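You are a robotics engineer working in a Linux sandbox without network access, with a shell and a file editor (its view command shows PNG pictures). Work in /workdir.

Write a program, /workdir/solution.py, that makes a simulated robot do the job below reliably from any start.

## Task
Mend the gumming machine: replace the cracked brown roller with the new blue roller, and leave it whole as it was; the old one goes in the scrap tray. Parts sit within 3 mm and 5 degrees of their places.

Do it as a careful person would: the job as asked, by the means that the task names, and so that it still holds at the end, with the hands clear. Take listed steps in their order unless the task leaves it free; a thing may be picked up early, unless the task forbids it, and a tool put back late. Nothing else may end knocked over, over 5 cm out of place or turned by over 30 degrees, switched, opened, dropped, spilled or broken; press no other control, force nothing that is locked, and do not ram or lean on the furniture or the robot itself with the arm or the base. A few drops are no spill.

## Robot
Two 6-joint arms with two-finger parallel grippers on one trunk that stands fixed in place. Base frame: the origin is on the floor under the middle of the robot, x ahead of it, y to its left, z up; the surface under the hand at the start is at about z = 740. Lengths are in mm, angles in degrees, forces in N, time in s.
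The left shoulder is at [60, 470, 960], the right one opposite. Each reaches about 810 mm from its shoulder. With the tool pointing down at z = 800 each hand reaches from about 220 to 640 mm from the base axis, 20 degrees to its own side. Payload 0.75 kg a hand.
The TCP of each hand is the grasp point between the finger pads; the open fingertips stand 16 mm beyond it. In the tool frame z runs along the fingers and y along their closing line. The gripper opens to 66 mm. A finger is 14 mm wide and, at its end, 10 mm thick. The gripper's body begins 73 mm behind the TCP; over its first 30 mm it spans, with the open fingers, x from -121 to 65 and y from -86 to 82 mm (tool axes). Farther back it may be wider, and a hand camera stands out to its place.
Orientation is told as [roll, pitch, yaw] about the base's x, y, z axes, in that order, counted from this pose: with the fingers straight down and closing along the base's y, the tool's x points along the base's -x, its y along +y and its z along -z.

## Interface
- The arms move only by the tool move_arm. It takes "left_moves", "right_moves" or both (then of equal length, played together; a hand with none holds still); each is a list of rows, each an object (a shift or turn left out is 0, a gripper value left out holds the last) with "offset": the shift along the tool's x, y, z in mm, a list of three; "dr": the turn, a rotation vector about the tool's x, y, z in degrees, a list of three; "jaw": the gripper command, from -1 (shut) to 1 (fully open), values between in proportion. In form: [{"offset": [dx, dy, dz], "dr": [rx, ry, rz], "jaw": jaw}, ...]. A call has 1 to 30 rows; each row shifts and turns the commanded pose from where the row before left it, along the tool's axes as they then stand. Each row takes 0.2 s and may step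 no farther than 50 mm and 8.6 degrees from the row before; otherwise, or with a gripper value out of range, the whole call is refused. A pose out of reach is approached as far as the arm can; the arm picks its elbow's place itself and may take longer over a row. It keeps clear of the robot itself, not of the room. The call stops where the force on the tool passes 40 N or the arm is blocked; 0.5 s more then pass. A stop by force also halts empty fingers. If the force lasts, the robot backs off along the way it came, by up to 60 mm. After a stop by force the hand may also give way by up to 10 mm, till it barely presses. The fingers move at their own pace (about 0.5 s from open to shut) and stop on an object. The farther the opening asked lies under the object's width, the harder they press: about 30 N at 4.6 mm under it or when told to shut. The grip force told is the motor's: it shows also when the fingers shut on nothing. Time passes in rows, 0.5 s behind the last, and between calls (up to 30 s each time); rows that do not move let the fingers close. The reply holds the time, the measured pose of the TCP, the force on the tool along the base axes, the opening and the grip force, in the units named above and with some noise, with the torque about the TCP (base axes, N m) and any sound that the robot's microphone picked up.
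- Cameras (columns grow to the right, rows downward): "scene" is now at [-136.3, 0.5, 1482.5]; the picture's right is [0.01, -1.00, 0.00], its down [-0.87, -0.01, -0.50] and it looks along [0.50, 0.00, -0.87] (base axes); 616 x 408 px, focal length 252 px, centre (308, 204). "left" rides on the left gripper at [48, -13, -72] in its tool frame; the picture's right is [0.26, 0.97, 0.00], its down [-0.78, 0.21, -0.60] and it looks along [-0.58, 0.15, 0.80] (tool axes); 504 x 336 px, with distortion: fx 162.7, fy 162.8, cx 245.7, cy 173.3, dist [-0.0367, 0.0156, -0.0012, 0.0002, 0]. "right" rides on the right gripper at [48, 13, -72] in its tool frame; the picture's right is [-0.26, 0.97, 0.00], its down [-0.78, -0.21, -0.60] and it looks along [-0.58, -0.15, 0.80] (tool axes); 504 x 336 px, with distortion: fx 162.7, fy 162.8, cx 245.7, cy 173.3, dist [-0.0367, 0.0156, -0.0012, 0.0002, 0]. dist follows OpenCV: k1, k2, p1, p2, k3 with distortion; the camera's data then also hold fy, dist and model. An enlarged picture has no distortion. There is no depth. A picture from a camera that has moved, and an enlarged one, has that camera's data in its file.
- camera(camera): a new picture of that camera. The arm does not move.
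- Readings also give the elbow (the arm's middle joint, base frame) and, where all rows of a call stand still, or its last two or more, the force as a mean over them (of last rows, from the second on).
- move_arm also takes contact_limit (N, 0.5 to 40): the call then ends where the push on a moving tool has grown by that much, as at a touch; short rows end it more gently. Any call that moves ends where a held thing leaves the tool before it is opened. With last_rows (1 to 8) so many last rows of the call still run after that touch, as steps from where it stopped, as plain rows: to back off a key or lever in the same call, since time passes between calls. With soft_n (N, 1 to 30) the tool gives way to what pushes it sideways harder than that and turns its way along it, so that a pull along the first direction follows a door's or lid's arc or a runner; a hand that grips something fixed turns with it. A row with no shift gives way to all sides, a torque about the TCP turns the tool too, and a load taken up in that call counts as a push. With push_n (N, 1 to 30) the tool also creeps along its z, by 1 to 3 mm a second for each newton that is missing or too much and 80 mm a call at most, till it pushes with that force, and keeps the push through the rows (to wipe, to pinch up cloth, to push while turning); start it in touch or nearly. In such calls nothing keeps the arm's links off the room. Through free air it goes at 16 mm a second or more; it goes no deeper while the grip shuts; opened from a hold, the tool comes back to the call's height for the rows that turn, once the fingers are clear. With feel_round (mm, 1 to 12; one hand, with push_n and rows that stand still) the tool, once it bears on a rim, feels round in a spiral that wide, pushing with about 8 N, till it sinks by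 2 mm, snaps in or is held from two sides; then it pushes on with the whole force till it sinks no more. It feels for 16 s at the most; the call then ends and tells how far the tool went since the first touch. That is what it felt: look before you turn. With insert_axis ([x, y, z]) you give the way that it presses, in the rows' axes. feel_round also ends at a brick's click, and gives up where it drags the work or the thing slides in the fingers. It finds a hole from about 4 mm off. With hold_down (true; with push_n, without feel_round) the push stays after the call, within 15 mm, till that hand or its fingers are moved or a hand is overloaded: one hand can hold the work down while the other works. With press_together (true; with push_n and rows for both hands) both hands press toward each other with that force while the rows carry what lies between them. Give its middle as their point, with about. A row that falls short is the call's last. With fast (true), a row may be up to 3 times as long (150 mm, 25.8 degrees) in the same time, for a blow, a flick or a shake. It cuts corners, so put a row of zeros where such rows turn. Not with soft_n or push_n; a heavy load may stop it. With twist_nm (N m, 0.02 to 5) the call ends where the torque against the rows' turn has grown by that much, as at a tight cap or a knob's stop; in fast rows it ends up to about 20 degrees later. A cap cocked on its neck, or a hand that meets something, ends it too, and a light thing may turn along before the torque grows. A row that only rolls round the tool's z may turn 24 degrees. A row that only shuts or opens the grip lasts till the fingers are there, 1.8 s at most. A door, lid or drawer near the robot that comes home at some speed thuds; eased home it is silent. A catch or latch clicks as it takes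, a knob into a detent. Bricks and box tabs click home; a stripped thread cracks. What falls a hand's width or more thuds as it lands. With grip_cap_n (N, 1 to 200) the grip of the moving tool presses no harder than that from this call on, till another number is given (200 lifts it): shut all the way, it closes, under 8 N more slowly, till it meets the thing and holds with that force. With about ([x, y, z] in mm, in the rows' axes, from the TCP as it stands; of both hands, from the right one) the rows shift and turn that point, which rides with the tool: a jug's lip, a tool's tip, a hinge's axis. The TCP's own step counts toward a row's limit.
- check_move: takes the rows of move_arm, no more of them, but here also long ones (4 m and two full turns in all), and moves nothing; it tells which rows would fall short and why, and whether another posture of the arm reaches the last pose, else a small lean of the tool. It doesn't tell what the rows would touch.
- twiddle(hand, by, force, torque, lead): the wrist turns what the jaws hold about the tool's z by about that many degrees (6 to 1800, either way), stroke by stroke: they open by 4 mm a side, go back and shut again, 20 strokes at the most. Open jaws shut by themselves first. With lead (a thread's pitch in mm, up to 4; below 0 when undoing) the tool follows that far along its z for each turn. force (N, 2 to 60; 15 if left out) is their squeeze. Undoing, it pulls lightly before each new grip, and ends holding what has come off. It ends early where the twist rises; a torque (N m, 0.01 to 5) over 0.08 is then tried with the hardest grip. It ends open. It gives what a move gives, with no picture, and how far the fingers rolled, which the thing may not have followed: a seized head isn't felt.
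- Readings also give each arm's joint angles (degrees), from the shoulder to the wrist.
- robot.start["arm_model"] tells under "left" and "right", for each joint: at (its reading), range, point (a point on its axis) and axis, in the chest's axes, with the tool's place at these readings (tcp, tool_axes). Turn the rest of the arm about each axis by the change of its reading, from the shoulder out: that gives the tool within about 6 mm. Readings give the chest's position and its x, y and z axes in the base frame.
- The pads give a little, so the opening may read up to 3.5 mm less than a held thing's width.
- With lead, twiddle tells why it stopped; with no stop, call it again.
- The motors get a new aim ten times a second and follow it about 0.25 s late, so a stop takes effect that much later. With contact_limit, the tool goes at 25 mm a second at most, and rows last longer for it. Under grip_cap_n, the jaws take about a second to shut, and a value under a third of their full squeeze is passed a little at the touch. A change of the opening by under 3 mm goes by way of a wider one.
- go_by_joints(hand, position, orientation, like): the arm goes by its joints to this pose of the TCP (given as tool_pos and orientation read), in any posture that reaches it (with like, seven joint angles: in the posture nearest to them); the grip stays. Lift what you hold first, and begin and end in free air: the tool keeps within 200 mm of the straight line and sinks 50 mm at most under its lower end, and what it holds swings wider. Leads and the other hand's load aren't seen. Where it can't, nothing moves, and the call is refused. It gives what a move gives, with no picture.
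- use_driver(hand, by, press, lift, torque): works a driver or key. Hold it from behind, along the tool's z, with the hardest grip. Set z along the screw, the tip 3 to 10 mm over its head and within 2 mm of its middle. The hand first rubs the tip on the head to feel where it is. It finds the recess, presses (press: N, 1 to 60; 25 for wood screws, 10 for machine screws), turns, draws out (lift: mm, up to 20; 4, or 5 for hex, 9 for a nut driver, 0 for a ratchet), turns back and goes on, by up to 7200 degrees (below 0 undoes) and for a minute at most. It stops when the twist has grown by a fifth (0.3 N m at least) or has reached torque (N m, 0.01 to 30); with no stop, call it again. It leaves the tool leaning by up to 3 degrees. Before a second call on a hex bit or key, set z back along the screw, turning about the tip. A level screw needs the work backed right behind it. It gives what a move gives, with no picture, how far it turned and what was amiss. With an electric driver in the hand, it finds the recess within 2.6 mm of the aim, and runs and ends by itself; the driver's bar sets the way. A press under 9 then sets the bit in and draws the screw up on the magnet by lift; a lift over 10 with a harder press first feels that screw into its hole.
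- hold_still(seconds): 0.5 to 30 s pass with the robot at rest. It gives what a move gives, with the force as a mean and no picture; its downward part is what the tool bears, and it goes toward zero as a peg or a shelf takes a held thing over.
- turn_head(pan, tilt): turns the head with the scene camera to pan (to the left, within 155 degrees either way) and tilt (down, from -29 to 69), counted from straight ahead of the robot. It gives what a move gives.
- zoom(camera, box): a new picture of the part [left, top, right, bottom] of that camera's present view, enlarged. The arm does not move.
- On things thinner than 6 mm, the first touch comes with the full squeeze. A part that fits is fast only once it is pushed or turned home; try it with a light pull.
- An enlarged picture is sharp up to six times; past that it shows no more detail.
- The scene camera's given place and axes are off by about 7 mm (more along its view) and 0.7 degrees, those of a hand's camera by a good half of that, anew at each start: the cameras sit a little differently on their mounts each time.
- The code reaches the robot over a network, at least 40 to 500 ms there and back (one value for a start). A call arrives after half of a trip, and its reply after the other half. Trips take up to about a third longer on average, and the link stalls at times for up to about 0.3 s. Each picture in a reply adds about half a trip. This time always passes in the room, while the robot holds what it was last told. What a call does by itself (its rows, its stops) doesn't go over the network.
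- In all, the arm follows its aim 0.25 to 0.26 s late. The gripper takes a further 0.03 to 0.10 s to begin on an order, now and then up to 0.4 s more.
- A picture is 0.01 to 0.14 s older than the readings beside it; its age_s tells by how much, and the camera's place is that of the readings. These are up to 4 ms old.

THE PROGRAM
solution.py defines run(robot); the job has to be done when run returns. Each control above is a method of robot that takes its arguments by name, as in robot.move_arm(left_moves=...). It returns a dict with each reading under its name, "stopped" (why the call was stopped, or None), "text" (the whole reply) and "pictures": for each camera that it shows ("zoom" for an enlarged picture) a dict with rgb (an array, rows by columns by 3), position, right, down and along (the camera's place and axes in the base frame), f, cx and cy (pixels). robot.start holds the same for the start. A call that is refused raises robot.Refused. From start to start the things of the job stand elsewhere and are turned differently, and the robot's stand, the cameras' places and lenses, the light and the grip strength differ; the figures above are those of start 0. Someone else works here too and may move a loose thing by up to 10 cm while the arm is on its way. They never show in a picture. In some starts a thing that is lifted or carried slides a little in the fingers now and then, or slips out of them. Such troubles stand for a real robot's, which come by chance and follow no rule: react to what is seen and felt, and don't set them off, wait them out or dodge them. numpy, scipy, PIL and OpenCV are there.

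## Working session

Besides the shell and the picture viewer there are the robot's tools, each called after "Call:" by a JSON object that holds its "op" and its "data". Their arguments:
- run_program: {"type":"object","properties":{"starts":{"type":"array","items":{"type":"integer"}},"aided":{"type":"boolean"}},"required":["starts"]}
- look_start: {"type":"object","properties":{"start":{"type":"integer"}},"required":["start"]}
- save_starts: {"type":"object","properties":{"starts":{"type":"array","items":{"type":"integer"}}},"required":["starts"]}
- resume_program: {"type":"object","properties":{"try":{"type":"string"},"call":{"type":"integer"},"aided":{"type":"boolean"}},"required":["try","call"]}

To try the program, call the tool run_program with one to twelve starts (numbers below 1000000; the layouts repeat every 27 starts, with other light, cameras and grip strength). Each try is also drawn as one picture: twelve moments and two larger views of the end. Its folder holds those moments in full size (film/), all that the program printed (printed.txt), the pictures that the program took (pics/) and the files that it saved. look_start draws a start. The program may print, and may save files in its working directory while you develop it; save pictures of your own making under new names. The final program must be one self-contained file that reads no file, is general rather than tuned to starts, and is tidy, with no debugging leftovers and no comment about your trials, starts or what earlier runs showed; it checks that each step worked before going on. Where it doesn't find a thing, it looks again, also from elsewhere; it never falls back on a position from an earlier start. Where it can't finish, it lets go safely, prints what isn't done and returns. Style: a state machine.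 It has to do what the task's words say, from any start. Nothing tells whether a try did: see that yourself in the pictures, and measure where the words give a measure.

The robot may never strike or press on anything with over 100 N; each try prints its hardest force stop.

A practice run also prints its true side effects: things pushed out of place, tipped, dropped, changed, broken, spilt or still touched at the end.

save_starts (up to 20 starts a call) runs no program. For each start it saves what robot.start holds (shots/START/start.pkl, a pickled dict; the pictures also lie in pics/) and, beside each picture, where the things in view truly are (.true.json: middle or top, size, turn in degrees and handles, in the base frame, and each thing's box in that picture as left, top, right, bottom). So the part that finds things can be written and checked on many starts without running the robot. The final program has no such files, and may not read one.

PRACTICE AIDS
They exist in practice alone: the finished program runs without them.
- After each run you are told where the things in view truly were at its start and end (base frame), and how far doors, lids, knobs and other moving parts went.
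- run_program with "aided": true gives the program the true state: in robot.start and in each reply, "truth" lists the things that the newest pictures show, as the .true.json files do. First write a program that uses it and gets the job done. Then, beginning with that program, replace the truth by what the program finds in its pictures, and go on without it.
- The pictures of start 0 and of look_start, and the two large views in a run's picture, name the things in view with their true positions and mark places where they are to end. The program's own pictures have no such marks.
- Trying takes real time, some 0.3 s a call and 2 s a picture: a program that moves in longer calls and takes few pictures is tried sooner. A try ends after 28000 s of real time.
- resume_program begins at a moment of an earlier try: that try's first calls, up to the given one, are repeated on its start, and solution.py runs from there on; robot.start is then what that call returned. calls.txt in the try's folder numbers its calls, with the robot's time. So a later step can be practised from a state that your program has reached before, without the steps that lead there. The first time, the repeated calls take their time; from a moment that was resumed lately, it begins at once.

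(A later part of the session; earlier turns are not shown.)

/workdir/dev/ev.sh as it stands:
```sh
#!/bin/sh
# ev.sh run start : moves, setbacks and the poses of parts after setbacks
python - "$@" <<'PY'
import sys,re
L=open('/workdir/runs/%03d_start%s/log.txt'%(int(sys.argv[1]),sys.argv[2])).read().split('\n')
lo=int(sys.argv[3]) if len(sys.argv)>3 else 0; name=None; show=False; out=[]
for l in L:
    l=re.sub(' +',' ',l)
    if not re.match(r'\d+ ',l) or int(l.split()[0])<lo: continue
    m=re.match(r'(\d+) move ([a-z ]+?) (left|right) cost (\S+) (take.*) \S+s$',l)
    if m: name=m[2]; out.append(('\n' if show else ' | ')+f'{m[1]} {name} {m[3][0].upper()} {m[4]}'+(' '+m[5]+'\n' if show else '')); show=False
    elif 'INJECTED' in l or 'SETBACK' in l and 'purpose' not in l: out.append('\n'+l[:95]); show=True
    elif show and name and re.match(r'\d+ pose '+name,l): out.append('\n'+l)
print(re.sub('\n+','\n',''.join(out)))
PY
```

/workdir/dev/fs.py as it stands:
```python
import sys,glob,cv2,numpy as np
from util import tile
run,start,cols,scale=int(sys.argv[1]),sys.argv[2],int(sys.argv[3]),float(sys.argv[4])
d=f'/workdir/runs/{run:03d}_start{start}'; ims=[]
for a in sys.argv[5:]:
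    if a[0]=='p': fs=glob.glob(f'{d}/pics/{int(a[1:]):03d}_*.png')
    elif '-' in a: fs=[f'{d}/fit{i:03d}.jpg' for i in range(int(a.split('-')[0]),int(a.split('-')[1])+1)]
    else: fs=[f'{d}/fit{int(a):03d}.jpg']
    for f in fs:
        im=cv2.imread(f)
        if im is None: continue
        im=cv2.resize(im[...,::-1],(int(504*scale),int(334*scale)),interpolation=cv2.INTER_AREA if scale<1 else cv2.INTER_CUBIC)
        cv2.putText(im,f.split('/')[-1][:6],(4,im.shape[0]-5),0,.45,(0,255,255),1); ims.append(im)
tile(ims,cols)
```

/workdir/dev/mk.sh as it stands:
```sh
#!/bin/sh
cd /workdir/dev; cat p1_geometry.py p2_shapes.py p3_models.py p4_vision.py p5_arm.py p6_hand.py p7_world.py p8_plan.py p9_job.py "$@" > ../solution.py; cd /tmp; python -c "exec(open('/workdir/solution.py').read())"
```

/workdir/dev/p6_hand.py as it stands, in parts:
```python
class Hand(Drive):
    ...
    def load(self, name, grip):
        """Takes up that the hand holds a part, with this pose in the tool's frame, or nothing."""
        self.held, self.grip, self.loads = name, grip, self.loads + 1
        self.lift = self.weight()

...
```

Call:
{"op": "run_program", "data": {"starts": [174,164,190]}}

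```text
start 174: the program ran to its end; ended at 1067 s after 615 calls; force stops 0; side effects: none; picture: runs/029_start174/film.png
truly, at the start (base frame, mm): new blue roller middle [472.0, 117.0, 758.0], turned -180.0 degrees; steel roller middle [452.0, -55.0, 819.0], turned -90.0 degrees; gum pipe middle [452.0, -55.0, 853.0], turned -90.0 degrees; keeper cap middle [452.0, 50.0, 874.0], turned -90.0 degrees; keeper cap middle [452.0, -160.0, 874.0], turned -90.0 degrees; cracked brown roller middle [452.0, -55.0, 786.0], turned -90.0 degrees; scrap top [427.0, -281.0, 744.0], turned -100.0 degrees; roller rest middle [510.0, 267.0, 750.0], turned -87.0 degrees; scrap tray middle [427.0, -281.0, 757.0], turned -100.0 degrees
truly, at the end (base frame, mm): new blue roller middle [453.0, -56.0, 786.0], turned -90.0 degrees; steel roller middle [452.0, -54.0, 818.0], turned -90.0 degrees; gum pipe middle [452.0, -55.0, 853.0], turned -90.0 degrees; keeper cap middle [452.0, 50.0, 874.0], turned -90.0 degrees; keeper cap middle [452.0, -160.0, 874.0], turned -90.0 degrees; cracked brown roller middle [426.0, -276.0, 762.0], turned 170.0 degrees; scrap top [427.0, -281.0, 744.0], turned -100.0 degrees; test plate middle [377.0, -533.0, 749.0], turned -90.0 degrees; scrap tray middle [427.0, -281.0, 757.0], turned -100.0 degrees; head clamp bar middle [502.0, -533.0, 746.0], turned -90.0 degrees
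The machine is whole again with the blue roller in it, and the brown one is in the scrap tray.

start 164: the program ran to its end; ended at 1199 s after 770 calls; force stops 0; side effects: none; picture: runs/029_start164/film.png
truly, at the start (base frame, mm): new blue roller middle [388.0, 254.0, 770.0], turned -106.0 degrees; steel roller middle [452.0, -55.0, 819.0], turned -90.0 degrees; gum pipe middle [452.0, -55.0, 853.0], turned -90.0 degrees; keeper cap middle [452.0, 50.0, 874.0], turned -90.0 degrees; keeper cap middle [452.0, -160.0, 874.0], turned -90.0 degrees; cracked brown roller middle [452.0, -55.0, 786.0], turned -90.0 degrees; scrap top [426.0, -293.0, 744.0], turned -91.0 degrees; roller rest middle [460.0, 232.0, 750.0], turned -106.0 degrees; scrap tray middle [426.0, -293.0, 757.0], turned -91.0 degrees; leaflet middle [747.0, 53.0, 873.0], turned -86.0 degrees
truly, at the end (base frame, mm): new blue roller middle [452.0, -56.0, 786.0], turned -90.0 degrees; steel roller middle [452.0, -54.0, 819.0], turned 90.0 degrees; gum pipe middle [452.0, -54.0, 853.0], turned -90.0 degrees; keeper cap middle [452.0, 50.0, 874.0], turned -90.0 degrees; keeper cap middle [452.0, -160.0, 874.0], turned -90.0 degrees; cracked brown roller middle [424.0, -291.0, 762.0], turned 179.0 degrees; scrap top [426.0, -293.0, 744.0], turned -91.0 degrees; test plate middle [377.0, -533.0, 749.0], turned -90.0 degrees; scrap tray middle [426.0, -293.0, 757.0], turned -91.0 degrees; head clamp bar middle [502.0, -533.0, 746.0], turned -90.0 degrees; tail clamp bar middle [557.0, -555.0, 747.0], turned -90.0 degrees; roller rest middle [460.0, 232.0, 750.0], turned -106.0 degrees
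insert: the steel roller doesn't go in as it is held
insert: the pipe doesn't go in as it is held
The machine is whole again with the blue roller in it, and the brown one is in the scrap tray.

start 190: the program ran to its end; ended at 886 s after 559 calls; force stops 0; side effects: none; picture: runs/029_start190/film.png
truly, at the start (base frame, mm): new blue roller middle [370.0, 186.0, 759.0], turned -96.0 degrees; steel roller middle [452.0, 45.0, 819.0], turned -90.0 degrees; gum pipe middle [452.0, 45.0, 853.0], turned -90.0 degrees; keeper cap middle [452.0, 150.0, 874.0], turned -90.0 degrees; keeper cap middle [452.0, -60.0, 874.0], turned -90.0 degrees; cracked brown roller middle [452.0, 45.0, 786.0], turned -90.0 degrees; scrap top [462.0, -211.0, 744.0], turned -102.0 degrees; scrap tray middle [462.0, -211.0, 757.0], turned -102.0 degrees; roller rest middle [468.0, 353.0, 750.0], turned -96.0 degrees; test plate middle [377.0, -433.0, 749.0], turned -90.0 degrees
truly, at the end (base frame, mm): new blue roller middle [453.0, 46.0, 786.0], turned -90.0 degrees; steel roller middle [452.0, 45.0, 818.0], turned -90.0 degrees; gum pipe middle [452.0, 45.0, 853.0], turned -90.0 degrees; keeper cap middle [452.0, 150.0, 874.0], turned -91.0 degrees; keeper cap middle [452.0, -60.0, 874.0], turned -90.0 degrees; cracked brown roller middle [461.0, -206.0, 762.0], turned 168.0 degrees; scrap top [463.0, -210.0, 744.0], turned -102.0 degrees; test plate middle [377.0, -433.0, 749.0], turned -90.0 degrees; roller rest middle [469.0, 353.0, 750.0], turned -96.0 degrees; head clamp bar middle [502.0, -433.0, 746.0], turned -90.0 degrees
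The machine is whole again with the blue roller in it, and the brown one is in the scrap tray.
```

```bash
cd /workdir/dev; ./mk.sh devlog.py
```

```text
(no output)
```

Call:
{"op": "run_program", "data": {"starts": [164,191], "aided": true}}

```text
start 164: the program ran to its end; ended at 869 s after 523 calls; force stops 0; side effects: none; picture: runs/030_start164/film.png
truly, at the start (base frame, mm): new blue roller middle [388.0, 254.0, 770.0], turned -106.0 degrees; steel roller middle [452.0, -55.0, 819.0], turned -90.0 degrees; gum pipe middle [452.0, -55.0, 853.0], turned -90.0 degrees; keeper cap middle [452.0, 50.0, 874.0], turned -90.0 degrees; keeper cap middle [452.0, -160.0, 874.0], turned -90.0 degrees; cracked brown roller middle [452.0, -55.0, 786.0], turned -90.0 degrees; scrap top [426.0, -293.0, 744.0], turned -91.0 degrees; roller rest middle [460.0, 232.0, 750.0], turned -106.0 degrees; scrap tray middle [426.0, -293.0, 757.0], turned -91.0 degrees; leaflet middle [747.0, 53.0, 873.0], turned -86.0 degrees
truly, at the end (base frame, mm): new blue roller middle [451.0, -55.0, 786.0], turned -90.0 degrees; steel roller middle [452.0, -56.0, 818.0], turned -90.0 degrees; gum pipe middle [452.0, -54.0, 853.0], turned -90.0 degrees; keeper cap middle [452.0, 50.0, 874.0], turned -90.0 degrees; keeper cap middle [452.0, -160.0, 874.0], turned -90.0 degrees; cracked brown roller middle [424.0, -288.0, 762.0], turned 178.0 degrees; scrap top [427.0, -293.0, 744.0], turned -91.0 degrees; test plate middle [377.0, -533.0, 749.0], turned -90.0 degrees; scrap tray middle [427.0, -293.0, 757.0], turned -91.0 degrees; head clamp bar middle [502.0, -533.0, 746.0], turned -90.0 degrees; tail clamp bar middle [557.0, -555.0, 747.0],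 turned -90.0 degrees; roller rest middle [459.0, 232.0, 750.0], turned -106.0 degrees
The machine is whole again with the blue roller in it, and the brown one is in the scrap tray.
calls 523 cpu 260

start 191: the program ran to its end; ended at 1033 s after 560 calls; force stops 0; side effects: none; picture: runs/030_start191/film.png
truly, at the start (base frame, mm): new blue roller middle [388.0, 254.0, 770.0], turned -106.0 degrees; steel roller middle [452.0, -55.0, 819.0], turned -90.0 degrees; gum pipe middle [452.0, -55.0, 853.0], turned -90.0 degrees; keeper cap middle [452.0, 50.0, 874.0], turned -90.0 degrees; keeper cap middle [452.0, -160.0, 874.0], turned -90.0 degrees; cracked brown roller middle [452.0, -55.0, 786.0], turned -90.0 degrees; scrap top [426.0, -293.0, 744.0], turned -91.0 degrees; scrap tray middle [426.0, -293.0, 757.0], turned -91.0 degrees; roller rest middle [460.0, 232.0, 750.0], turned -106.0 degrees
truly, at the end (base frame, mm): new blue roller middle [452.0, -54.0, 786.0], turned 90.0 degrees; steel roller middle [452.0, -55.0, 819.0], turned -90.0 degrees; gum pipe middle [452.0, -55.0, 853.0], turned -90.0 degrees; keeper cap middle [452.0, 50.0, 874.0], turned -90.0 degrees; keeper cap middle [452.0, -160.0, 874.0], turned -90.0 degrees; cracked brown roller middle [416.0, -292.0, 762.0], turned 178.0 degrees; scrap top [427.0, -293.0, 744.0], turned -91.0 degrees; test plate middle [377.0, -533.0, 749.0], turned -90.0 degrees; scrap tray middle [427.0, -293.0, 757.0], turned -91.0 degrees; head clamp bar middle [502.0, -533.0, 746.0], turned -90.0 degrees
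reach: the left cap isn't where it was
The machine is whole again with the blue roller in it, and the brown one is in the scrap tray.
calls 560 cpu 301
```

```bash
cd /workdir/runs/029_start164; python - <<'PY'
import glob,json,numpy as np,re
fs=sorted(glob.glob('pics/*.json'),key=lambda f:int(f.split('/')[-1].split('_')[0]))
calls=[l.split() for l in open('calls.txt') if re.match(r'\d+ ',l)]
pc=[c for c in calls if c[3] in('zoom','camera')]
print(len(fs),len(pc))
out=[]
for f,c in zip(fs[3:],pc):
    p=json.load(open(f))
    k=f.split('/')[-1].split('_')[0]
    if int(c[0])>300: out.append('%s@%s %s f%d'%(k,c[0],'S' if p['position'][2]>1400 else np.round(p['position']).astype(int).tolist(),p['f']))
print('; '.join(out))
PY
cd ../../dev; ./ev.sh 30 164;  ./ev.sh 30 191
```

```text
155 152
362@324 S f1489; 363@325 S f472; 366@327 [458, 287, 955] f231; 369@330 [460, 286, 871] f231; 373@334 [463, 286, 832] f231; 374@335 [463, 286, 832] f231; 375@336 S f472; 387@347 [435, 0, 934] f231; 388@348 S f1489; 389@349 S f1489; 397@357 [434, -3, 916] f231; 398@358 S f1489; 426@385 [436, -6, 925] f231; 427@386 S f1489; 438@396 S f472; 444@402 [296, 52, 861] f231; 445@403 S f472; 464@421 S f1489; 465@422 S f472; 466@423 S f1489; 468@425 [267, 60, 957] f227; 473@429 [265, 52, 859] f227; 475@431 [266, 58, 830] f227; 476@432 [266, 58, 830] f227; 477@433 S f472; 491@447 [440, -108, 958] f227; 492@448 S f1489; 493@449 S f1489; 500@455 [439, -106, 929] f227; 501@456 S f1489; 534@488 S f1489; 535@489 S f472; 537@491 [324, -125, 990] f227; 539@493 [324, -124, 891] f227; 541@495 [298, -98, 982] f227; 543@497 [297, -98, 876] f227; 545@499 [296, -97, 837] f227; 546@500 [296, -97, 836] f227; 547@501 S f472; 558@511 [442, -96, 971] f227; 559@512 S f1489; 560@513 S f1489; 564@517 [440, -96, 942] f227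; 565@518 S f1489; 577@530 [440, -96, 945] f227; 578@531 S f1489; 586@539 [441, -88, 950] f227; 587@540 S f1489; 598@550 [440, -87, 953] f227; 599@551 S f1489; 606@558 [440, -87, 953] f227; 607@559 S f1489; 614@566 [441, -86, 952] f227; 615@567 S f1489; 622@574 [439, -87, 950] f227; 623@575 S f1489; 642@593 [441, -87, 955] f227; 643@594 S f1489; 654@605 S f472; 657@608 [327, -96, 880] f227; 658@609 S f472; 673@623 S f1489; 674@624 S f472; 675@625 S f1489; 677@627 [325, -124, 991] f227; 679@629 [326, -125, 891] f227; 681@631 [324, -126, 851] f227; 682@632 [324, -126, 850] f227; 683@633 S f472; 695@645 [441, -109, 982] f227; 696@646 S f1489; 697@647 S f1489; 706@655 [441, -109, 953] f227; 707@656 S f1489; 712@661 [441, -109, 954] f227; 713@662 S f1489; 739@688 S f1489; 740@689 S f472; 743@691 [333, 149, 988] f231; 745@693 [334, 150, 897] f231; 747@695 [335, 152, 856] f231; 748@696 S f472; 758@706 [436, 109, 985] f231; 759@707 S f1489; 764@712 [434, 109, 958] f231; 765@713 S f1489; 781@729 S f1489; 782@730 S f472; 785@732 [449, -443, 995] f227; 787@734 [446, -441, 906] f227; 791@738 [447, -440, 865] f227; 792@739 S f472; 803@750 [446, -204, 992] f227; 804@751 S f1489; 808@755 [444, -204, 965] f227; 809@756 S f1489; 822@769 S f1489; 823@770 S f472
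 | 18 left cap L 2.0 | 53 right cap R 2.0 | 90 pipe R 4.1 | 133 steel roller L 14.1 | 185 brown roller R 2.4 | 251 blue roller L 3.9 | 325 steel roller L 8.2 | 386 pipe R 1.9 | 439 left cap L 0.9 | 481 right cap R 0.0
 | 18 left cap L 2.0 | 56 right cap R 1.8 | 90 pipe R 4.0 | 133 steel roller L 14.2 | 185 brown roller R 2.3 | 247 blue roller L 3.8 | 320 steel roller L 8.2 | 330 steel roller L 10.3 | 396 pipe R 2.0 | 451 left cap L 0.4
458 SETBACK the left cap isn't where it was
466 pose left cap [-164.6 217.3 12. ] -2.3 err[ 0.4 0.3 -0. -0.1]
466 left cap L 1.2 take [-164.6 215.5 30.2 -92.3 -0.3 -8. ] put [ 0. 103.1 152.2 -90.1 -0. -8. ]
 | 521 right cap R 0.0
```

```bash
cd /workdir/dev; python fs.py 29 164 2 1.3 p398 p427 p565 p578 p623 p643
```

```text
(no output)
```

View /workdir/pics/sheet.png

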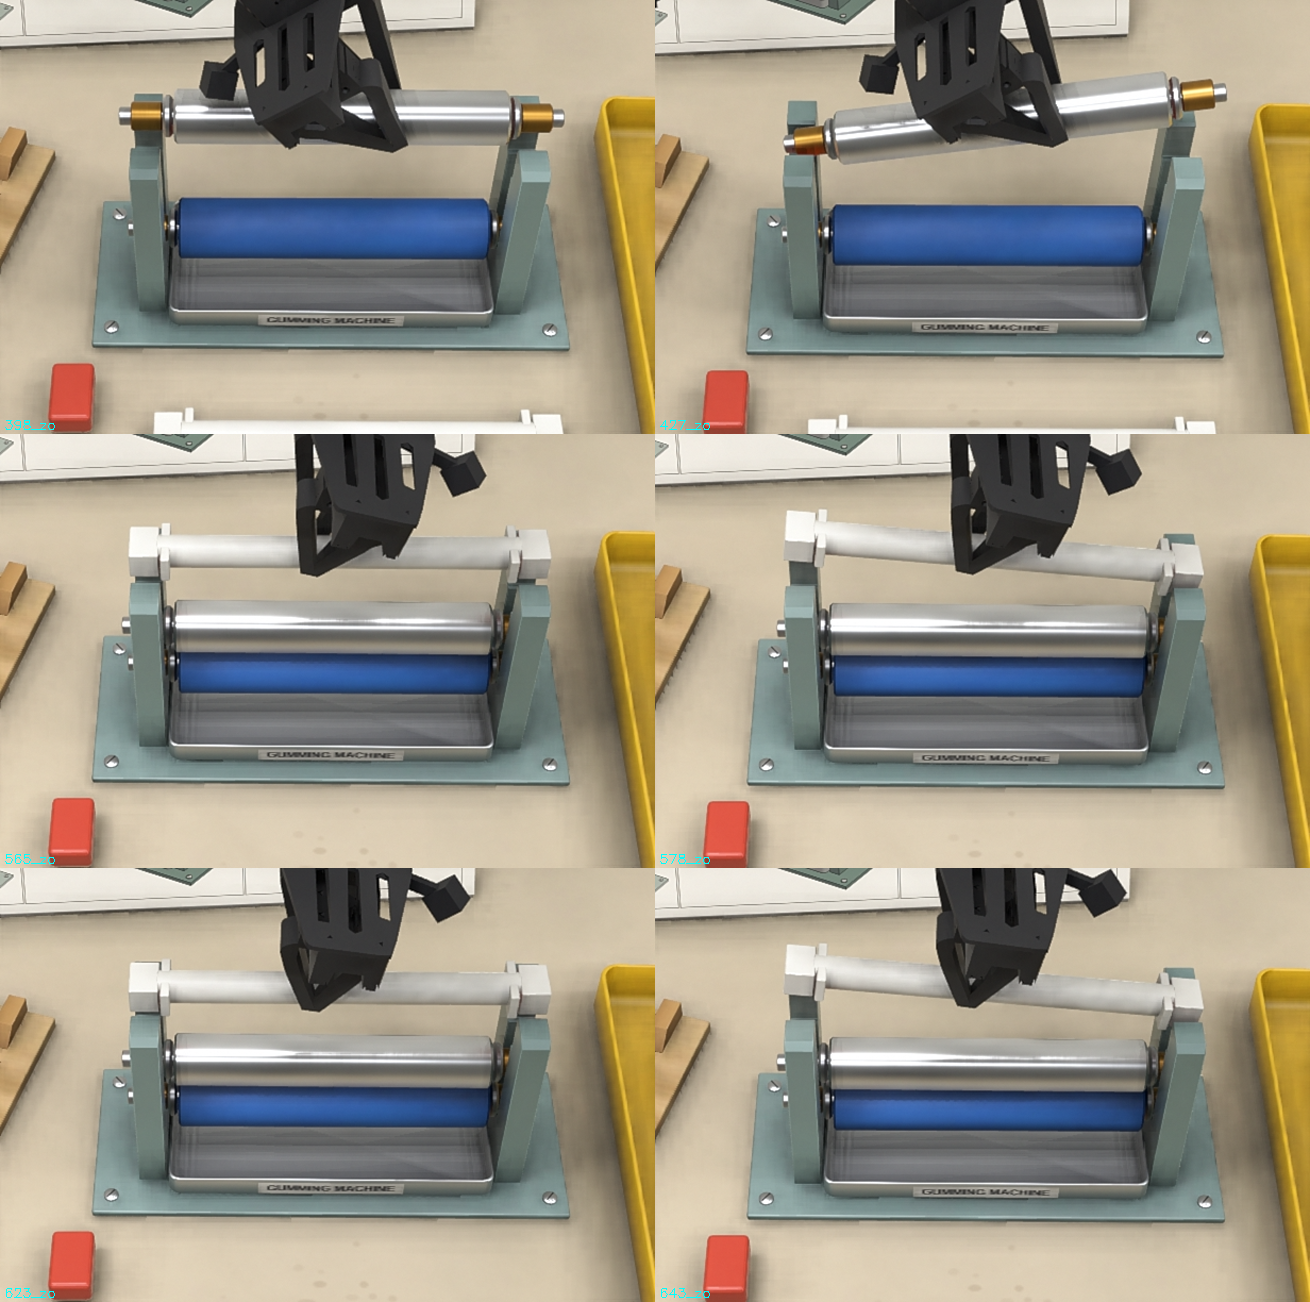

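```bash
cd /workdir/dev; ./mk.sh; python lint.py; md5sum ../solution.py; cp ../solution.py ../backup/solution_c12.py; grep -n "open(\|truth\|pickle\|note(" ../solution.py | head
```

```text
no docstring: ['place']
2dfd2f6b093277d38392821fa61a5ca0  ../solution.py
807:        self.note(typical, typical, np.diag([10, 10, 10, 30, 30, 30]) ** 2.0)
847:    def note(self, read, true, scatter):
1173:            hand.note(hand.read, fit.tool, fit.scatter)
```

Call:
{"op": "run_program", "data": {"starts": [20,21,22,23,24,25,26]}}

```text
start 20: the program ran to its end; ended at 1011 s after 624 calls; force stops 0; side effects: none; picture: runs/031_start20/film.png
truly, at the start (base frame, mm): new blue roller middle [323.0, 164.0, 758.0], turned 75.0 degrees; steel roller middle [452.0, 145.0, 819.0], turned -90.0 degrees; gum pipe middle [452.0, 145.0, 853.0], turned -90.0 degrees; keeper cap middle [452.0, 250.0, 874.0], turned -90.0 degrees; keeper cap middle [452.0, 40.0, 874.0], turned -90.0 degrees; cracked brown roller middle [452.0, 145.0, 786.0], turned -90.0 degrees; scrap top [457.0, -94.0, 744.0], turned -97.0 degrees; scrap tray middle [457.0, -94.0, 757.0], turned -97.0 degrees; roller rest middle [460.0, 410.0, 750.0], turned -96.0 degrees; test plate middle [377.0, -333.0, 749.0], turned -90.0 degrees; leaflet middle [724.0, 47.0, 873.0], turned -91.0 degrees; head clamp bar middle [502.0, -333.0, 746.0], turned -90.0 degrees
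truly, at the end (base frame, mm): new blue roller middle [452.0, 144.0, 786.0], turned -90.0 degrees; steel roller middle [452.0, 144.0, 819.0], turned -90.0 degrees; gum pipe middle [452.0, 144.0, 853.0], turned -90.0 degrees; keeper cap middle [452.0, 250.0, 874.0], turned -91.0 degrees; keeper cap middle [452.0, 40.0, 874.0], turned -91.0 degrees; cracked brown roller middle [453.0, -93.0, 762.0], turned 172.0 degrees; scrap top [457.0, -94.0, 744.0], turned -97.0 degrees; test plate middle [377.0, -333.0, 749.0], turned -90.0 degrees; roller rest middle [458.0, 410.0, 750.0], turned -96.0 degrees; head clamp bar middle [502.0, -333.0, 746.0], turned -90.0 degrees; small bottle cap middle [472.0, -815.0, 880.0], turned -90.0 degrees
The machine is whole again with the blue roller in it, and the brown one is in the scrap tray.

start 21: the program ran to its end; ended at 1626 s after 717 calls; force stops 13, the hardest at 60 N; side effects: none; picture: runs/031_start21/film.png
truly, at the start (base frame, mm): new blue roller middle [333.0, 252.0, 770.0], turned -92.0 degrees; steel roller middle [452.0, -55.0, 819.0], turned -90.0 degrees; gum pipe middle [452.0, -55.0, 853.0], turned -90.0 degrees; keeper cap middle [452.0, 50.0, 874.0], turned -90.0 degrees; keeper cap middle [452.0, -160.0, 874.0], turned -90.0 degrees; cracked brown roller middle [452.0, -55.0, 786.0], turned -90.0 degrees; scrap top [500.0, -290.0, 744.0], turned -84.0 degrees; roller rest middle [408.0, 250.0, 750.0], turned -92.0 degrees; scrap tray middle [500.0, -290.0, 757.0], turned -84.0 degrees; leaflet middle [742.0, 32.0, 873.0], turned -92.0 degrees
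truly, at the end (base frame, mm): new blue roller middle [452.0, -56.0, 786.0], turned 90.0 degrees; steel roller middle [452.0, -54.0, 819.0], turned -90.0 degrees; gum pipe middle [308.0, -53.0, 754.0], turned -95.0 degrees; keeper cap middle [412.0, 124.0, 752.0], turned -121.0 degrees; keeper cap middle [566.0, -404.0, 752.0], turned -91.0 degrees; cracked brown roller middle [496.0, -280.0, 762.0], turned -174.0 degrees; scrap top [501.0, -290.0, 744.0], turned -84.0 degrees; test plate middle [377.0, -533.0, 749.0], turned -90.0 degrees; roller rest middle [408.0, 250.0, 750.0], turned -92.0 degrees; head clamp bar middle [502.0, -533.0, 746.0], turned -90.0 degrees; scrap tray middle [501.0, -290.0, 757.0], turned -84.0 degrees
een the fingers
reach: the steel roller isn't where it was
lift: stopped in row 8 (right hand): the held thing left the tool; the commanded pose is now the measured one
choose: no way is free to go on with the pipe
reach: the right cap isn't where it was
reach: stopped in row 11 (right hand): the force on the tool passed its limit at 60 N (the readings are from after the stop); the commanded pose is now the measured one
reach: stopped in row 12 (right hand): the force on the tool passed its limit at 47 N (the readings are from after the stop); the commanded pose is now the measured one
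reach: stopped in row 12 (right hand): the force on the tool passed its limit at 43 N (the readings are from after the stop); the commanded pose is now the measured one
reach: stopped in row 12 (right hand): the force on the tool passed its limit at 42 N (the readings are from after the stop); the commanded pose is now the measured one
reach: stopped in row 12 (right hand): the force on the tool passed its limit at 44 N (the readings are from after the stop); the commanded pose is now the measured one
reach: stopped in row 12 (right hand): the force on the tool passed its limit at 44 N (the readings are from after the stop); the commanded pose is now the measured one
reach: stopped in row 12 (right hand): the force on the tool passed its limit at 44 N (the readings are from after the stop); the commanded pose is now the measured one
reach: stopped in row 12 (right hand): the force on the tool passed its limit at 50 N (the readings are from after the stop); the commanded pose is now the measured one
reach: stopped in row 12 (right hand): the force on the tool passed its limit at 45 N (the readings are from after the stop); the commanded pose is now the measured one
reach: stopped in row 12 (right hand): the force on the tool passed its limit at 50 N (the readings are from after the stop); the commanded pose is now the measured one
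reach: stopped in row 12 (right hand): the force on the tool passed its limit at 43 N (the readings are from after the stop); the commanded pose is now the measured one
reach: stopped in row 12 (right hand): the force on the tool passed its limit at 44 N (the readings are from after the stop); the commanded pose is now the measured one
reach: stopped in row 12 (right hand): the force on the tool passed its limit at 50 N (the readings are from after the stop); the commanded pose is now the measured one
Not done: the pipe, the left cap, the right cap

start 22: the program ran to its end; ended at 850 s after 538 calls; force stops 0; side effects: none; picture: runs/031_start22/film.png
truly, at the start (base frame, mm): new blue roller middle [415.0, 161.0, 767.0], turned 164.0 degrees; steel roller middle [402.0, -105.0, 819.0], turned -90.0 degrees; gum pipe middle [402.0, -105.0, 853.0], turned -90.0 degrees; keeper cap middle [402.0, 0.0, 874.0], turned -90.0 degrees; keeper cap middle [402.0, -210.0, 874.0], turned -90.0 degrees; cracked brown roller middle [402.0, -105.0, 786.0], turned -90.0 degrees; scrap top [426.0, -363.0, 744.0], turned -89.0 degrees; roller rest middle [412.0, 165.0, 750.0], turned -103.0 degrees; scrap tray middle [426.0, -363.0, 757.0], turned -89.0 degrees; leaflet middle [716.0, -48.0, 873.0], turned -100.0 degrees; test plate middle [327.0, -583.0, 749.0], turned -90.0 degrees; head clamp bar middle [452.0, -583.0, 746.0], turned -90.0 degrees
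truly, at the end (base frame, mm): new blue roller middle [401.0, -106.0, 786.0], turned -90.0 degrees; steel roller middle [402.0, -104.0, 818.0], turned -90.0 degrees; gum pipe middle [402.0, -104.0, 853.0], turned -90.0 degrees; keeper cap middle [402.0, 0.0, 874.0], turned -90.0 degrees; keeper cap middle [402.0, -210.0, 874.0], turned -90.0 degrees; cracked brown roller middle [422.0, -367.0, 762.0], turned -179.0 degrees; scrap top [427.0, -363.0, 744.0], turned -89.0 degrees; test plate middle [327.0, -583.0, 749.0], turned -90.0 degrees; scrap tray middle [427.0, -363.0, 757.0], turned -89.0 degrees; head clamp bar middle [452.0, -583.0, 746.0], turned -90.0 degrees; tail clamp bar middle [507.0, -605.0, 747.0], turned -90.0 degrees
reach: the left cap isn't where it was
The machine is whole again with the blue roller in it, and the brown one is in the scrap tray.

start 23: the program ran to its end; ended at 1015 s after 586 calls; force stops 0; side effects: none; picture: runs/031_start23/film.png
truly, at the start (base frame, mm): new blue roller middle [322.0, 118.0, 762.0], turned -115.0 degrees; steel roller middle [452.0, -55.0, 819.0], turned -90.0 degrees; gum pipe middle [452.0, -55.0, 853.0], turned -90.0 degrees; keeper cap middle [452.0, 50.0, 874.0], turned -90.0 degrees; keeper cap middle [452.0, -160.0, 874.0], turned -90.0 degrees; cracked brown roller middle [452.0, -55.0, 786.0], turned -90.0 degrees; scrap top [446.0, -288.0, 744.0], turned -84.0 degrees; roller rest middle [453.0, 280.0, 750.0], turned -90.0 degrees; scrap tray middle [446.0, -288.0, 757.0], turned -84.0 degrees; leaflet middle [758.0, -8.0, 873.0], turned -77.0 degrees
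truly, at the end (base frame, mm): new blue roller middle [452.0, -56.0, 786.0], turned -90.0 degrees; steel roller middle [452.0, -56.0, 818.0], turned -90.0 degrees; gum pipe middle [452.0, -54.0, 853.0], turned -90.0 degrees; keeper cap middle [452.0, 50.0, 874.0], turned -89.0 degrees; keeper cap middle [452.0, -160.0, 874.0], turned -90.0 degrees; cracked brown roller middle [443.0, -273.0, 762.0], turned -174.0 degrees; scrap top [447.0, -287.0, 744.0], turned -84.0 degrees; test plate middle [377.0, -533.0, 749.0], turned -90.0 degrees; scrap tray middle [447.0, -287.0, 757.0], turned -84.0 degrees; head clamp bar middle [502.0, -533.0, 746.0], turned -90.0 degrees; roller rest middle [454.0, 279.0, 750.0], turned -90.0 degrees
The machine is whole again with the blue roller in it, and the brown one is in the scrap tray.

start 24: the program ran to its end; ended at 839 s after 549 calls; force stops 0; side effects: none; picture: runs/031_start24/film.png
truly, at the start (base frame, mm): new blue roller middle [304.0, 215.0, 770.0], turned -87.0 degrees; steel roller middle [402.0, -55.0, 819.0], turned -90.0 degrees; gum pipe middle [402.0, -55.0, 853.0], turned -90.0 degrees; keeper cap middle [402.0, 50.0, 874.0], turned -90.0 degrees; keeper cap middle [402.0, -160.0, 874.0], turned -90.0 degrees; cracked brown roller middle [402.0, -55.0, 786.0], turned -90.0 degrees; scrap top [405.0, -304.0, 744.0], turned -83.0 degrees; roller rest middle [379.0, 220.0, 750.0], turned -87.0 degrees; scrap tray middle [405.0, -304.0, 757.0], turned -83.0 degrees; leaflet middle [698.0, -6.0, 873.0], turned -87.0 degrees
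truly, at the end (base frame, mm): new blue roller middle [402.0, -55.0, 786.0], turned 90.0 degrees; steel roller middle [402.0, -55.0, 819.0], turned -90.0 degrees; gum pipe middle [402.0, -55.0, 853.0], turned -90.0 degrees; keeper cap middle [402.0, 50.0, 874.0], turned -90.0 degrees; keeper cap middle [402.0, -160.0, 874.0], turned -90.0 degrees; cracked brown roller middle [407.0, -304.0, 762.0], turned 7.0 degrees; scrap top [406.0, -304.0, 744.0], turned -83.0 degrees; test plate middle [327.0, -533.0, 749.0], turned -90.0 degrees; head clamp bar middle [452.0, -533.0, 746.0], turned -90.0 degrees; scrap tray middle [406.0, -304.0, 757.0], turned -83.0 degrees; tail clamp bar middle [507.0, -555.0, 747.0], turned -90.0 degrees; roller rest middle [377.0, 220.0, 750.0], turned -87.0 degrees
The machine is whole again with the blue roller in it, and the brown one is in the scrap tray.

start 25: the program ran to its end; ended at 1068 s after 567 calls; force stops 0; side effects: none; picture: runs/031_start25/film.png
truly, at the start (base frame, mm): new blue roller middle [344.0, 264.0, 770.0], turned -100.0 degrees; steel roller middle [452.0, -5.0, 819.0], turned -90.0 degrees; gum pipe middle [452.0, -5.0, 853.0], turned -90.0 degrees; keeper cap middle [452.0, 100.0, 874.0], turned -90.0 degrees; keeper cap middle [452.0, -110.0, 874.0], turned -90.0 degrees; cracked brown roller middle [452.0, -5.0, 786.0], turned -90.0 degrees; scrap top [427.0, -275.0, 744.0], turned -89.0 degrees; scrap tray middle [427.0, -275.0, 757.0], turned -89.0 degrees; roller rest middle [418.0, 251.0, 750.0], turned -100.0 degrees
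truly, at the end (base frame, mm): new blue roller middle [452.0, -5.0, 786.0], turned 90.0 degrees; steel roller middle [452.0, -5.0, 818.0], turned -90.0 degrees; gum pipe middle [452.0, -4.0, 853.0], turned -90.0 degrees; keeper cap middle [452.0, 100.0, 874.0], turned -90.0 degrees; keeper cap middle [452.0, -110.0, 874.0], turned -90.0 degrees; cracked brown roller middle [430.0, -273.0, 762.0], turned 1.0 degrees; scrap top [427.0, -274.0, 744.0], turned -89.0 degrees; test plate middle [377.0, -483.0, 749.0], turned -90.0 degrees; scrap tray middle [427.0, -274.0, 757.0], turned -89.0 degrees; head clamp bar middle [502.0, -483.0, 746.0], turned -90.0 degrees; roller rest middle [415.0, 251.0, 750.0], turned -100.0 degrees
The machine is whole again with the blue roller in it, and the brown one is in the scrap tray.

start 26: the program ran to its end; ended at 928 s after 530 calls; force stops 0; side effects: none; picture: runs/031_start26/film.png
truly, at the start (base frame, mm): new blue roller middle [282.0, 67.0, 758.0], turned -92.0 degrees; steel roller middle [452.0, -105.0, 819.0], turned -90.0 degrees; gum pipe middle [452.0, -105.0, 853.0], turned -90.0 degrees; keeper cap middle [452.0, 0.0, 874.0], turned -90.0 degrees; keeper cap middle [452.0, -210.0, 874.0], turned -90.0 degrees; cracked brown roller middle [452.0, -105.0, 786.0], turned -90.0 degrees; scrap top [451.0, -377.0, 744.0], turned -82.0 degrees; roller rest middle [447.0, 219.0, 750.0], turned -101.0 degrees; scrap tray middle [451.0, -377.0, 757.0], turned -82.0 degrees
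truly, at the end (base frame, mm): new blue roller middle [452.0, -104.0, 786.0], turned -90.0 degrees; steel roller middle [452.0, -104.0, 818.0], turned -90.0 degrees; gum pipe middle [452.0, -105.0, 853.0], turned -90.0 degrees; keeper cap middle [452.0, 0.0, 874.0], turned -90.0 degrees; keeper cap middle [452.0, -210.0, 874.0], turned -90.0 degrees; cracked brown roller middle [446.0, -366.0, 762.0], turned -173.0 degrees; scrap top [451.0, -378.0, 744.0], turned -82.0 degrees; test plate middle [377.0, -583.0, 749.0], turned -90.0 degrees; scrap tray middle [451.0, -378.0, 757.0], turned -82.0 degrees; head clamp bar middle [502.0, -583.0, 746.0], turned -90.0 degrees
The machine is whole again with the blue roller in it, and the brown one is in the scrap tray.
```

View /workdir/runs/031_start21/film.png

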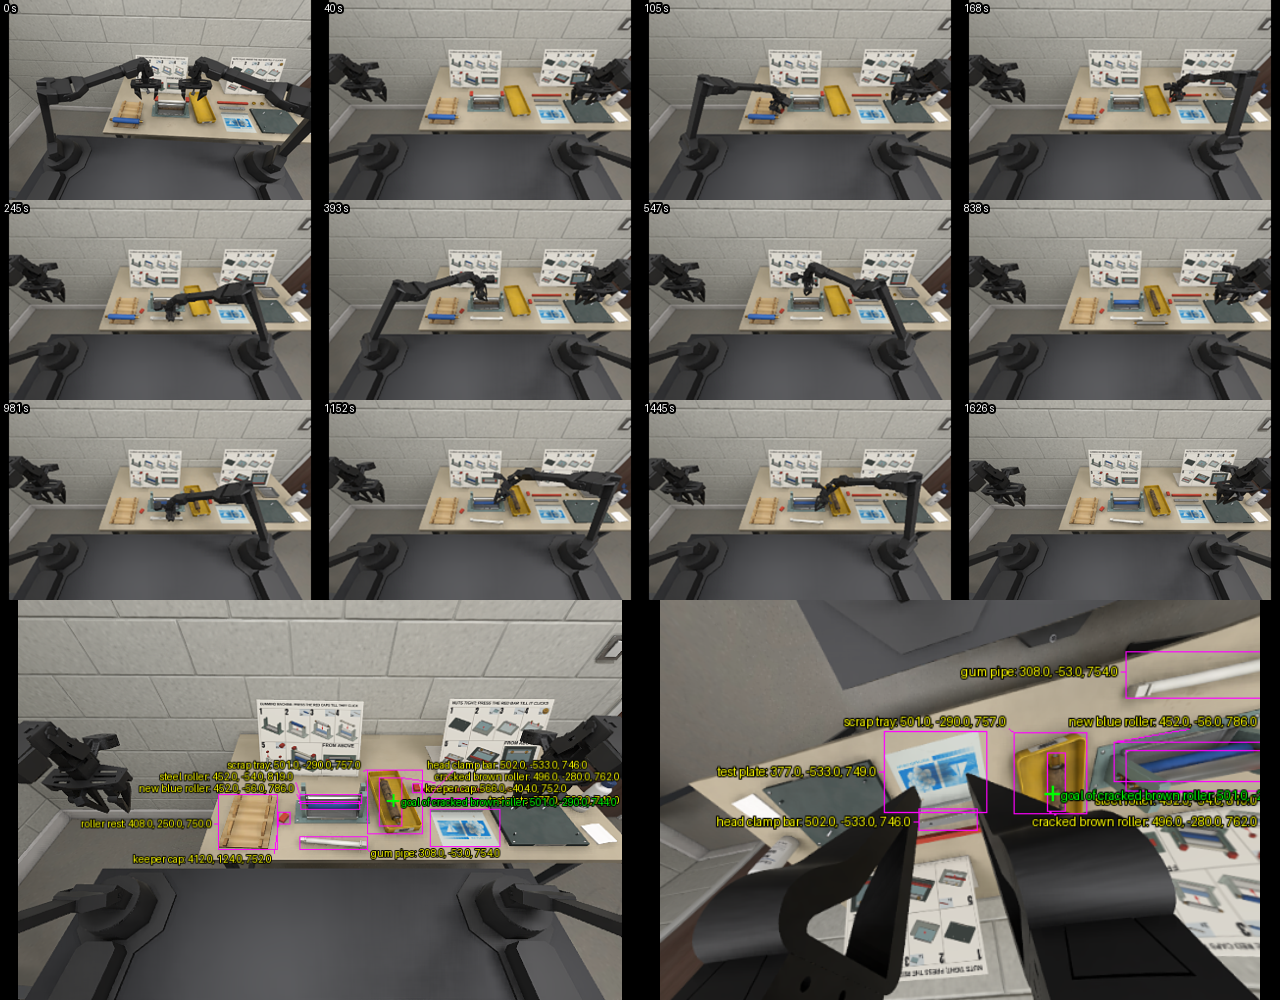

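```bash
cd /workdir/runs/031_start21; cut -c1-150 printed.txt | head -8; python - <<'PY'
import glob,json,numpy as np,re
fs=sorted(glob.glob('pics/*.json'),key=lambda f:int(f.split('/')[-1].split('_')[0]))
calls=[l.split() for l in open('calls.txt') if re.match(r'\d+ ',l)]
pc=[c for c in calls if c[3] in('zoom','camera')]
print(len(fs),len(pc))
out=[]
for f,c in zip(fs[3:],pc):
    p=json.load(open(f))
    k=f.split('/')[-1].split('_')[0]
    out.append('%s@%s %s'%(k,c[0],('W' if p['f']<600 else 'S') if p['position'][2]>1400 else str(np.round(p['position']).astype(int).tolist()).replace(' ','')))
print('; '.join(out))
PY
```

```text
lift: stopped in row 2 (left hand): the held thing left the tool; the commanded pose is now the measured one
grasp: the steel roller isn't between the fingers
grasp: the steel roller isn't between the fingers
reach: the steel roller isn't where it was
lift: stopped in row 8 (right hand): the held thing left the tool; the commanded pose is now the measured one
choose: no way is free to go on with the pipe
reach: the right cap isn't where it was
reach: stopped in row 11 (right hand): the force on the tool passed its limit at 60 N (the readings are from after the stop); the commanded pose is no
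164 161
005@4 W; 006@5 W; 007@6 S; 010@8 [396,189,1062]; 011@9 [396,189,1062]; 015@12 [400,-282,1060]; 016@13 [400,-282,1061]; 019@15 W; 020@16 S; 021@17 S; 022@18 S; 029@23 [441,113,1014]; 032@25 [442,113,974]; 049@39 [414,187,877]; 050@40 W; 069@55 W; 070@56 S; 071@57 S; 074@59 [441,-217,1023]; 076@61 [441,-215,984]; 095@77 [469,-456,886]; 096@78 W; 114@94 W; 115@95 S; 117@96 S; 120@98 [439,-121,996]; 123@101 [439,-123,958]; 143@119 [320,-125,878]; 144@120 W; 161@135 W; 162@136 S; 163@137 S; 166@139 [383,6,972]; 169@142 [387,6,936]; 171@144 [403,6,898]; 201@172 W; 202@173 S; 203@174 S; 209@178 [374,-85,967]; 211@180 [396,-85,929]; 215@183 [391,22,958]; 217@185 [392,22,917]; 219@187 [404,30,966]; 221@189 [401,28,927]; 222@190 [400,28,926]; 224@191 W; 236@203 W; 237@204 S; 242@208 [398,26,966]; 244@210 [399,26,925]; 245@211 [399,27,924]; 247@212 W; 263@227 W; 264@228 S; 269@233 [399,25,967]; 276@239 W; 277@240 S; 278@241 S; 281@243 [401,4,970]; 285@247 [403,3,933]; 291@253 [439,-106,963]; 295@256 [440,-109,920]; 320@280 [308,-164,880]; 321@281 W; 341@300 W; 342@301 S; 343@302 S; 345@304 [437,-108,986]; 350@308 [439,-110,920]; 352@310 [439,-110,883]; 384@341 [442,-284,882]; 385@342 W; 403@359 W; 404@360 S; 405@361 S; 407@363 [342,194,984]; 411@367 [341,196,892]; 413@369 [342,198,855]; 414@370 [342,198,854]; 415@371 W; 433@388 [417,-2,948]; 434@389 S; 435@390 S; 442@397 [418,-4,927]; 443@398 S; 481@434 S; 482@435 W; 484@437 [306,-160,989]; 486@439 [306,-160,896]; 488@441 [308,-162,853]; 489@442 [308,-163,853]; 490@443 W; 506@458 [442,-113,976]; 507@459 S; 508@460 S; 511@463 [440,-112,951]; 512@464 S; 546@497 S; 547@498 W; 549@500 [317,-121,990]; 553@504 [319,-123,894]; 555@506 [320,-123,853]; 556@507 [320,-123,852]; 557@508 W; 575@525 S; 576@526 W; 577@527 S; 581@530 S; 582@531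 W; 584@533 [440,-384,997]; 588@537 [435,-385,909]; 590@539 [438,-385,872]; 596@545 S; 597@546 W; 598@547 S; 601@549 [340,-181,963]; 608@556 S; 609@557 W; 612@559 [342,-181,965]; 619@566 S; 620@567 W; 622@569 [345,-190,973]; 629@576 S; 630@577 W; 633@579 [345,-190,970]; 640@586 S; 641@587 W; 643@589 [415,180,983]; 647@593 [414,181,893]; 649@595 [415,182,854]; 650@596 W; 665@610 [433,183,878]; 666@611 W; 682@627 S; 683@628 W; 684@629 S; 686@631 [345,-191,969]; 693@638 S; 694@639 W; 697@641 [347,-190,969]; 704@648 S; 705@649 W; 707@651 [347,-191,969]; 714@658 S; 715@659 W; 717@661 [347,-193,967]; 725@668 S; 726@669 W; 728@671 [346,-191,969]; 735@678 S; 736@679 W; 738@681 [347,-193,967]; 746@688 S; 747@689 W; 749@691 [345,-189,969]; 756@698 S; 757@699 W; 759@701 [346,-191,967]; 766@708 S; 767@709 W; 770@711 [342,-181,961]
```

```bash
cd /workdir/dev; python fs.py 31 21 2 1.3 p576 p577 p597 p598 p601 p612; sed -n 505,560p ../runs/031_start21/calls.txt | tr '\n' ';' | sed 's/ s move_arm//g'
```

```text
505 967.9;506 968.1 s zoom;507 969.4 s zoom;508 972.0 s zoom;509 973.7;510 975.0;511 976.1;512 977.2;513 978.3;514 979.6;515 980.9;516 982.0;517 983.1;518 984.2;519 986.4;520 987.5;521 988.7;522 989.8;523 991.3;524 996.4;525 996.6 s zoom;526 997.1 s zoom;527 1001.3 s zoom;528 1032.5;529 1033.6;530 1033.8 s zoom;531 1034.2 s zoom;532 1067.3;533 1067.6 s zoom;534 1070.8;535 1071.9;536 1073.1;537 1073.3 s zoom;538 1075.4;539 1075.6 s zoom;540 1077.9;541 1079.0;542 1080.1;543 1081.6;544 1085.1;545 1085.4 s zoom;546 1085.9 s zoom;547 1089.5 s zoom;548 1115.0;549 1115.3 s zoom;550 1119.3;551 1120.4;552 1121.5;553 1122.6;554 1124.2;555 1128.3;556 1128.5 s zoom;557 1129.0 s zoom;558 1151.5;559 1151.7 s zoom;560 1155.8;
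```

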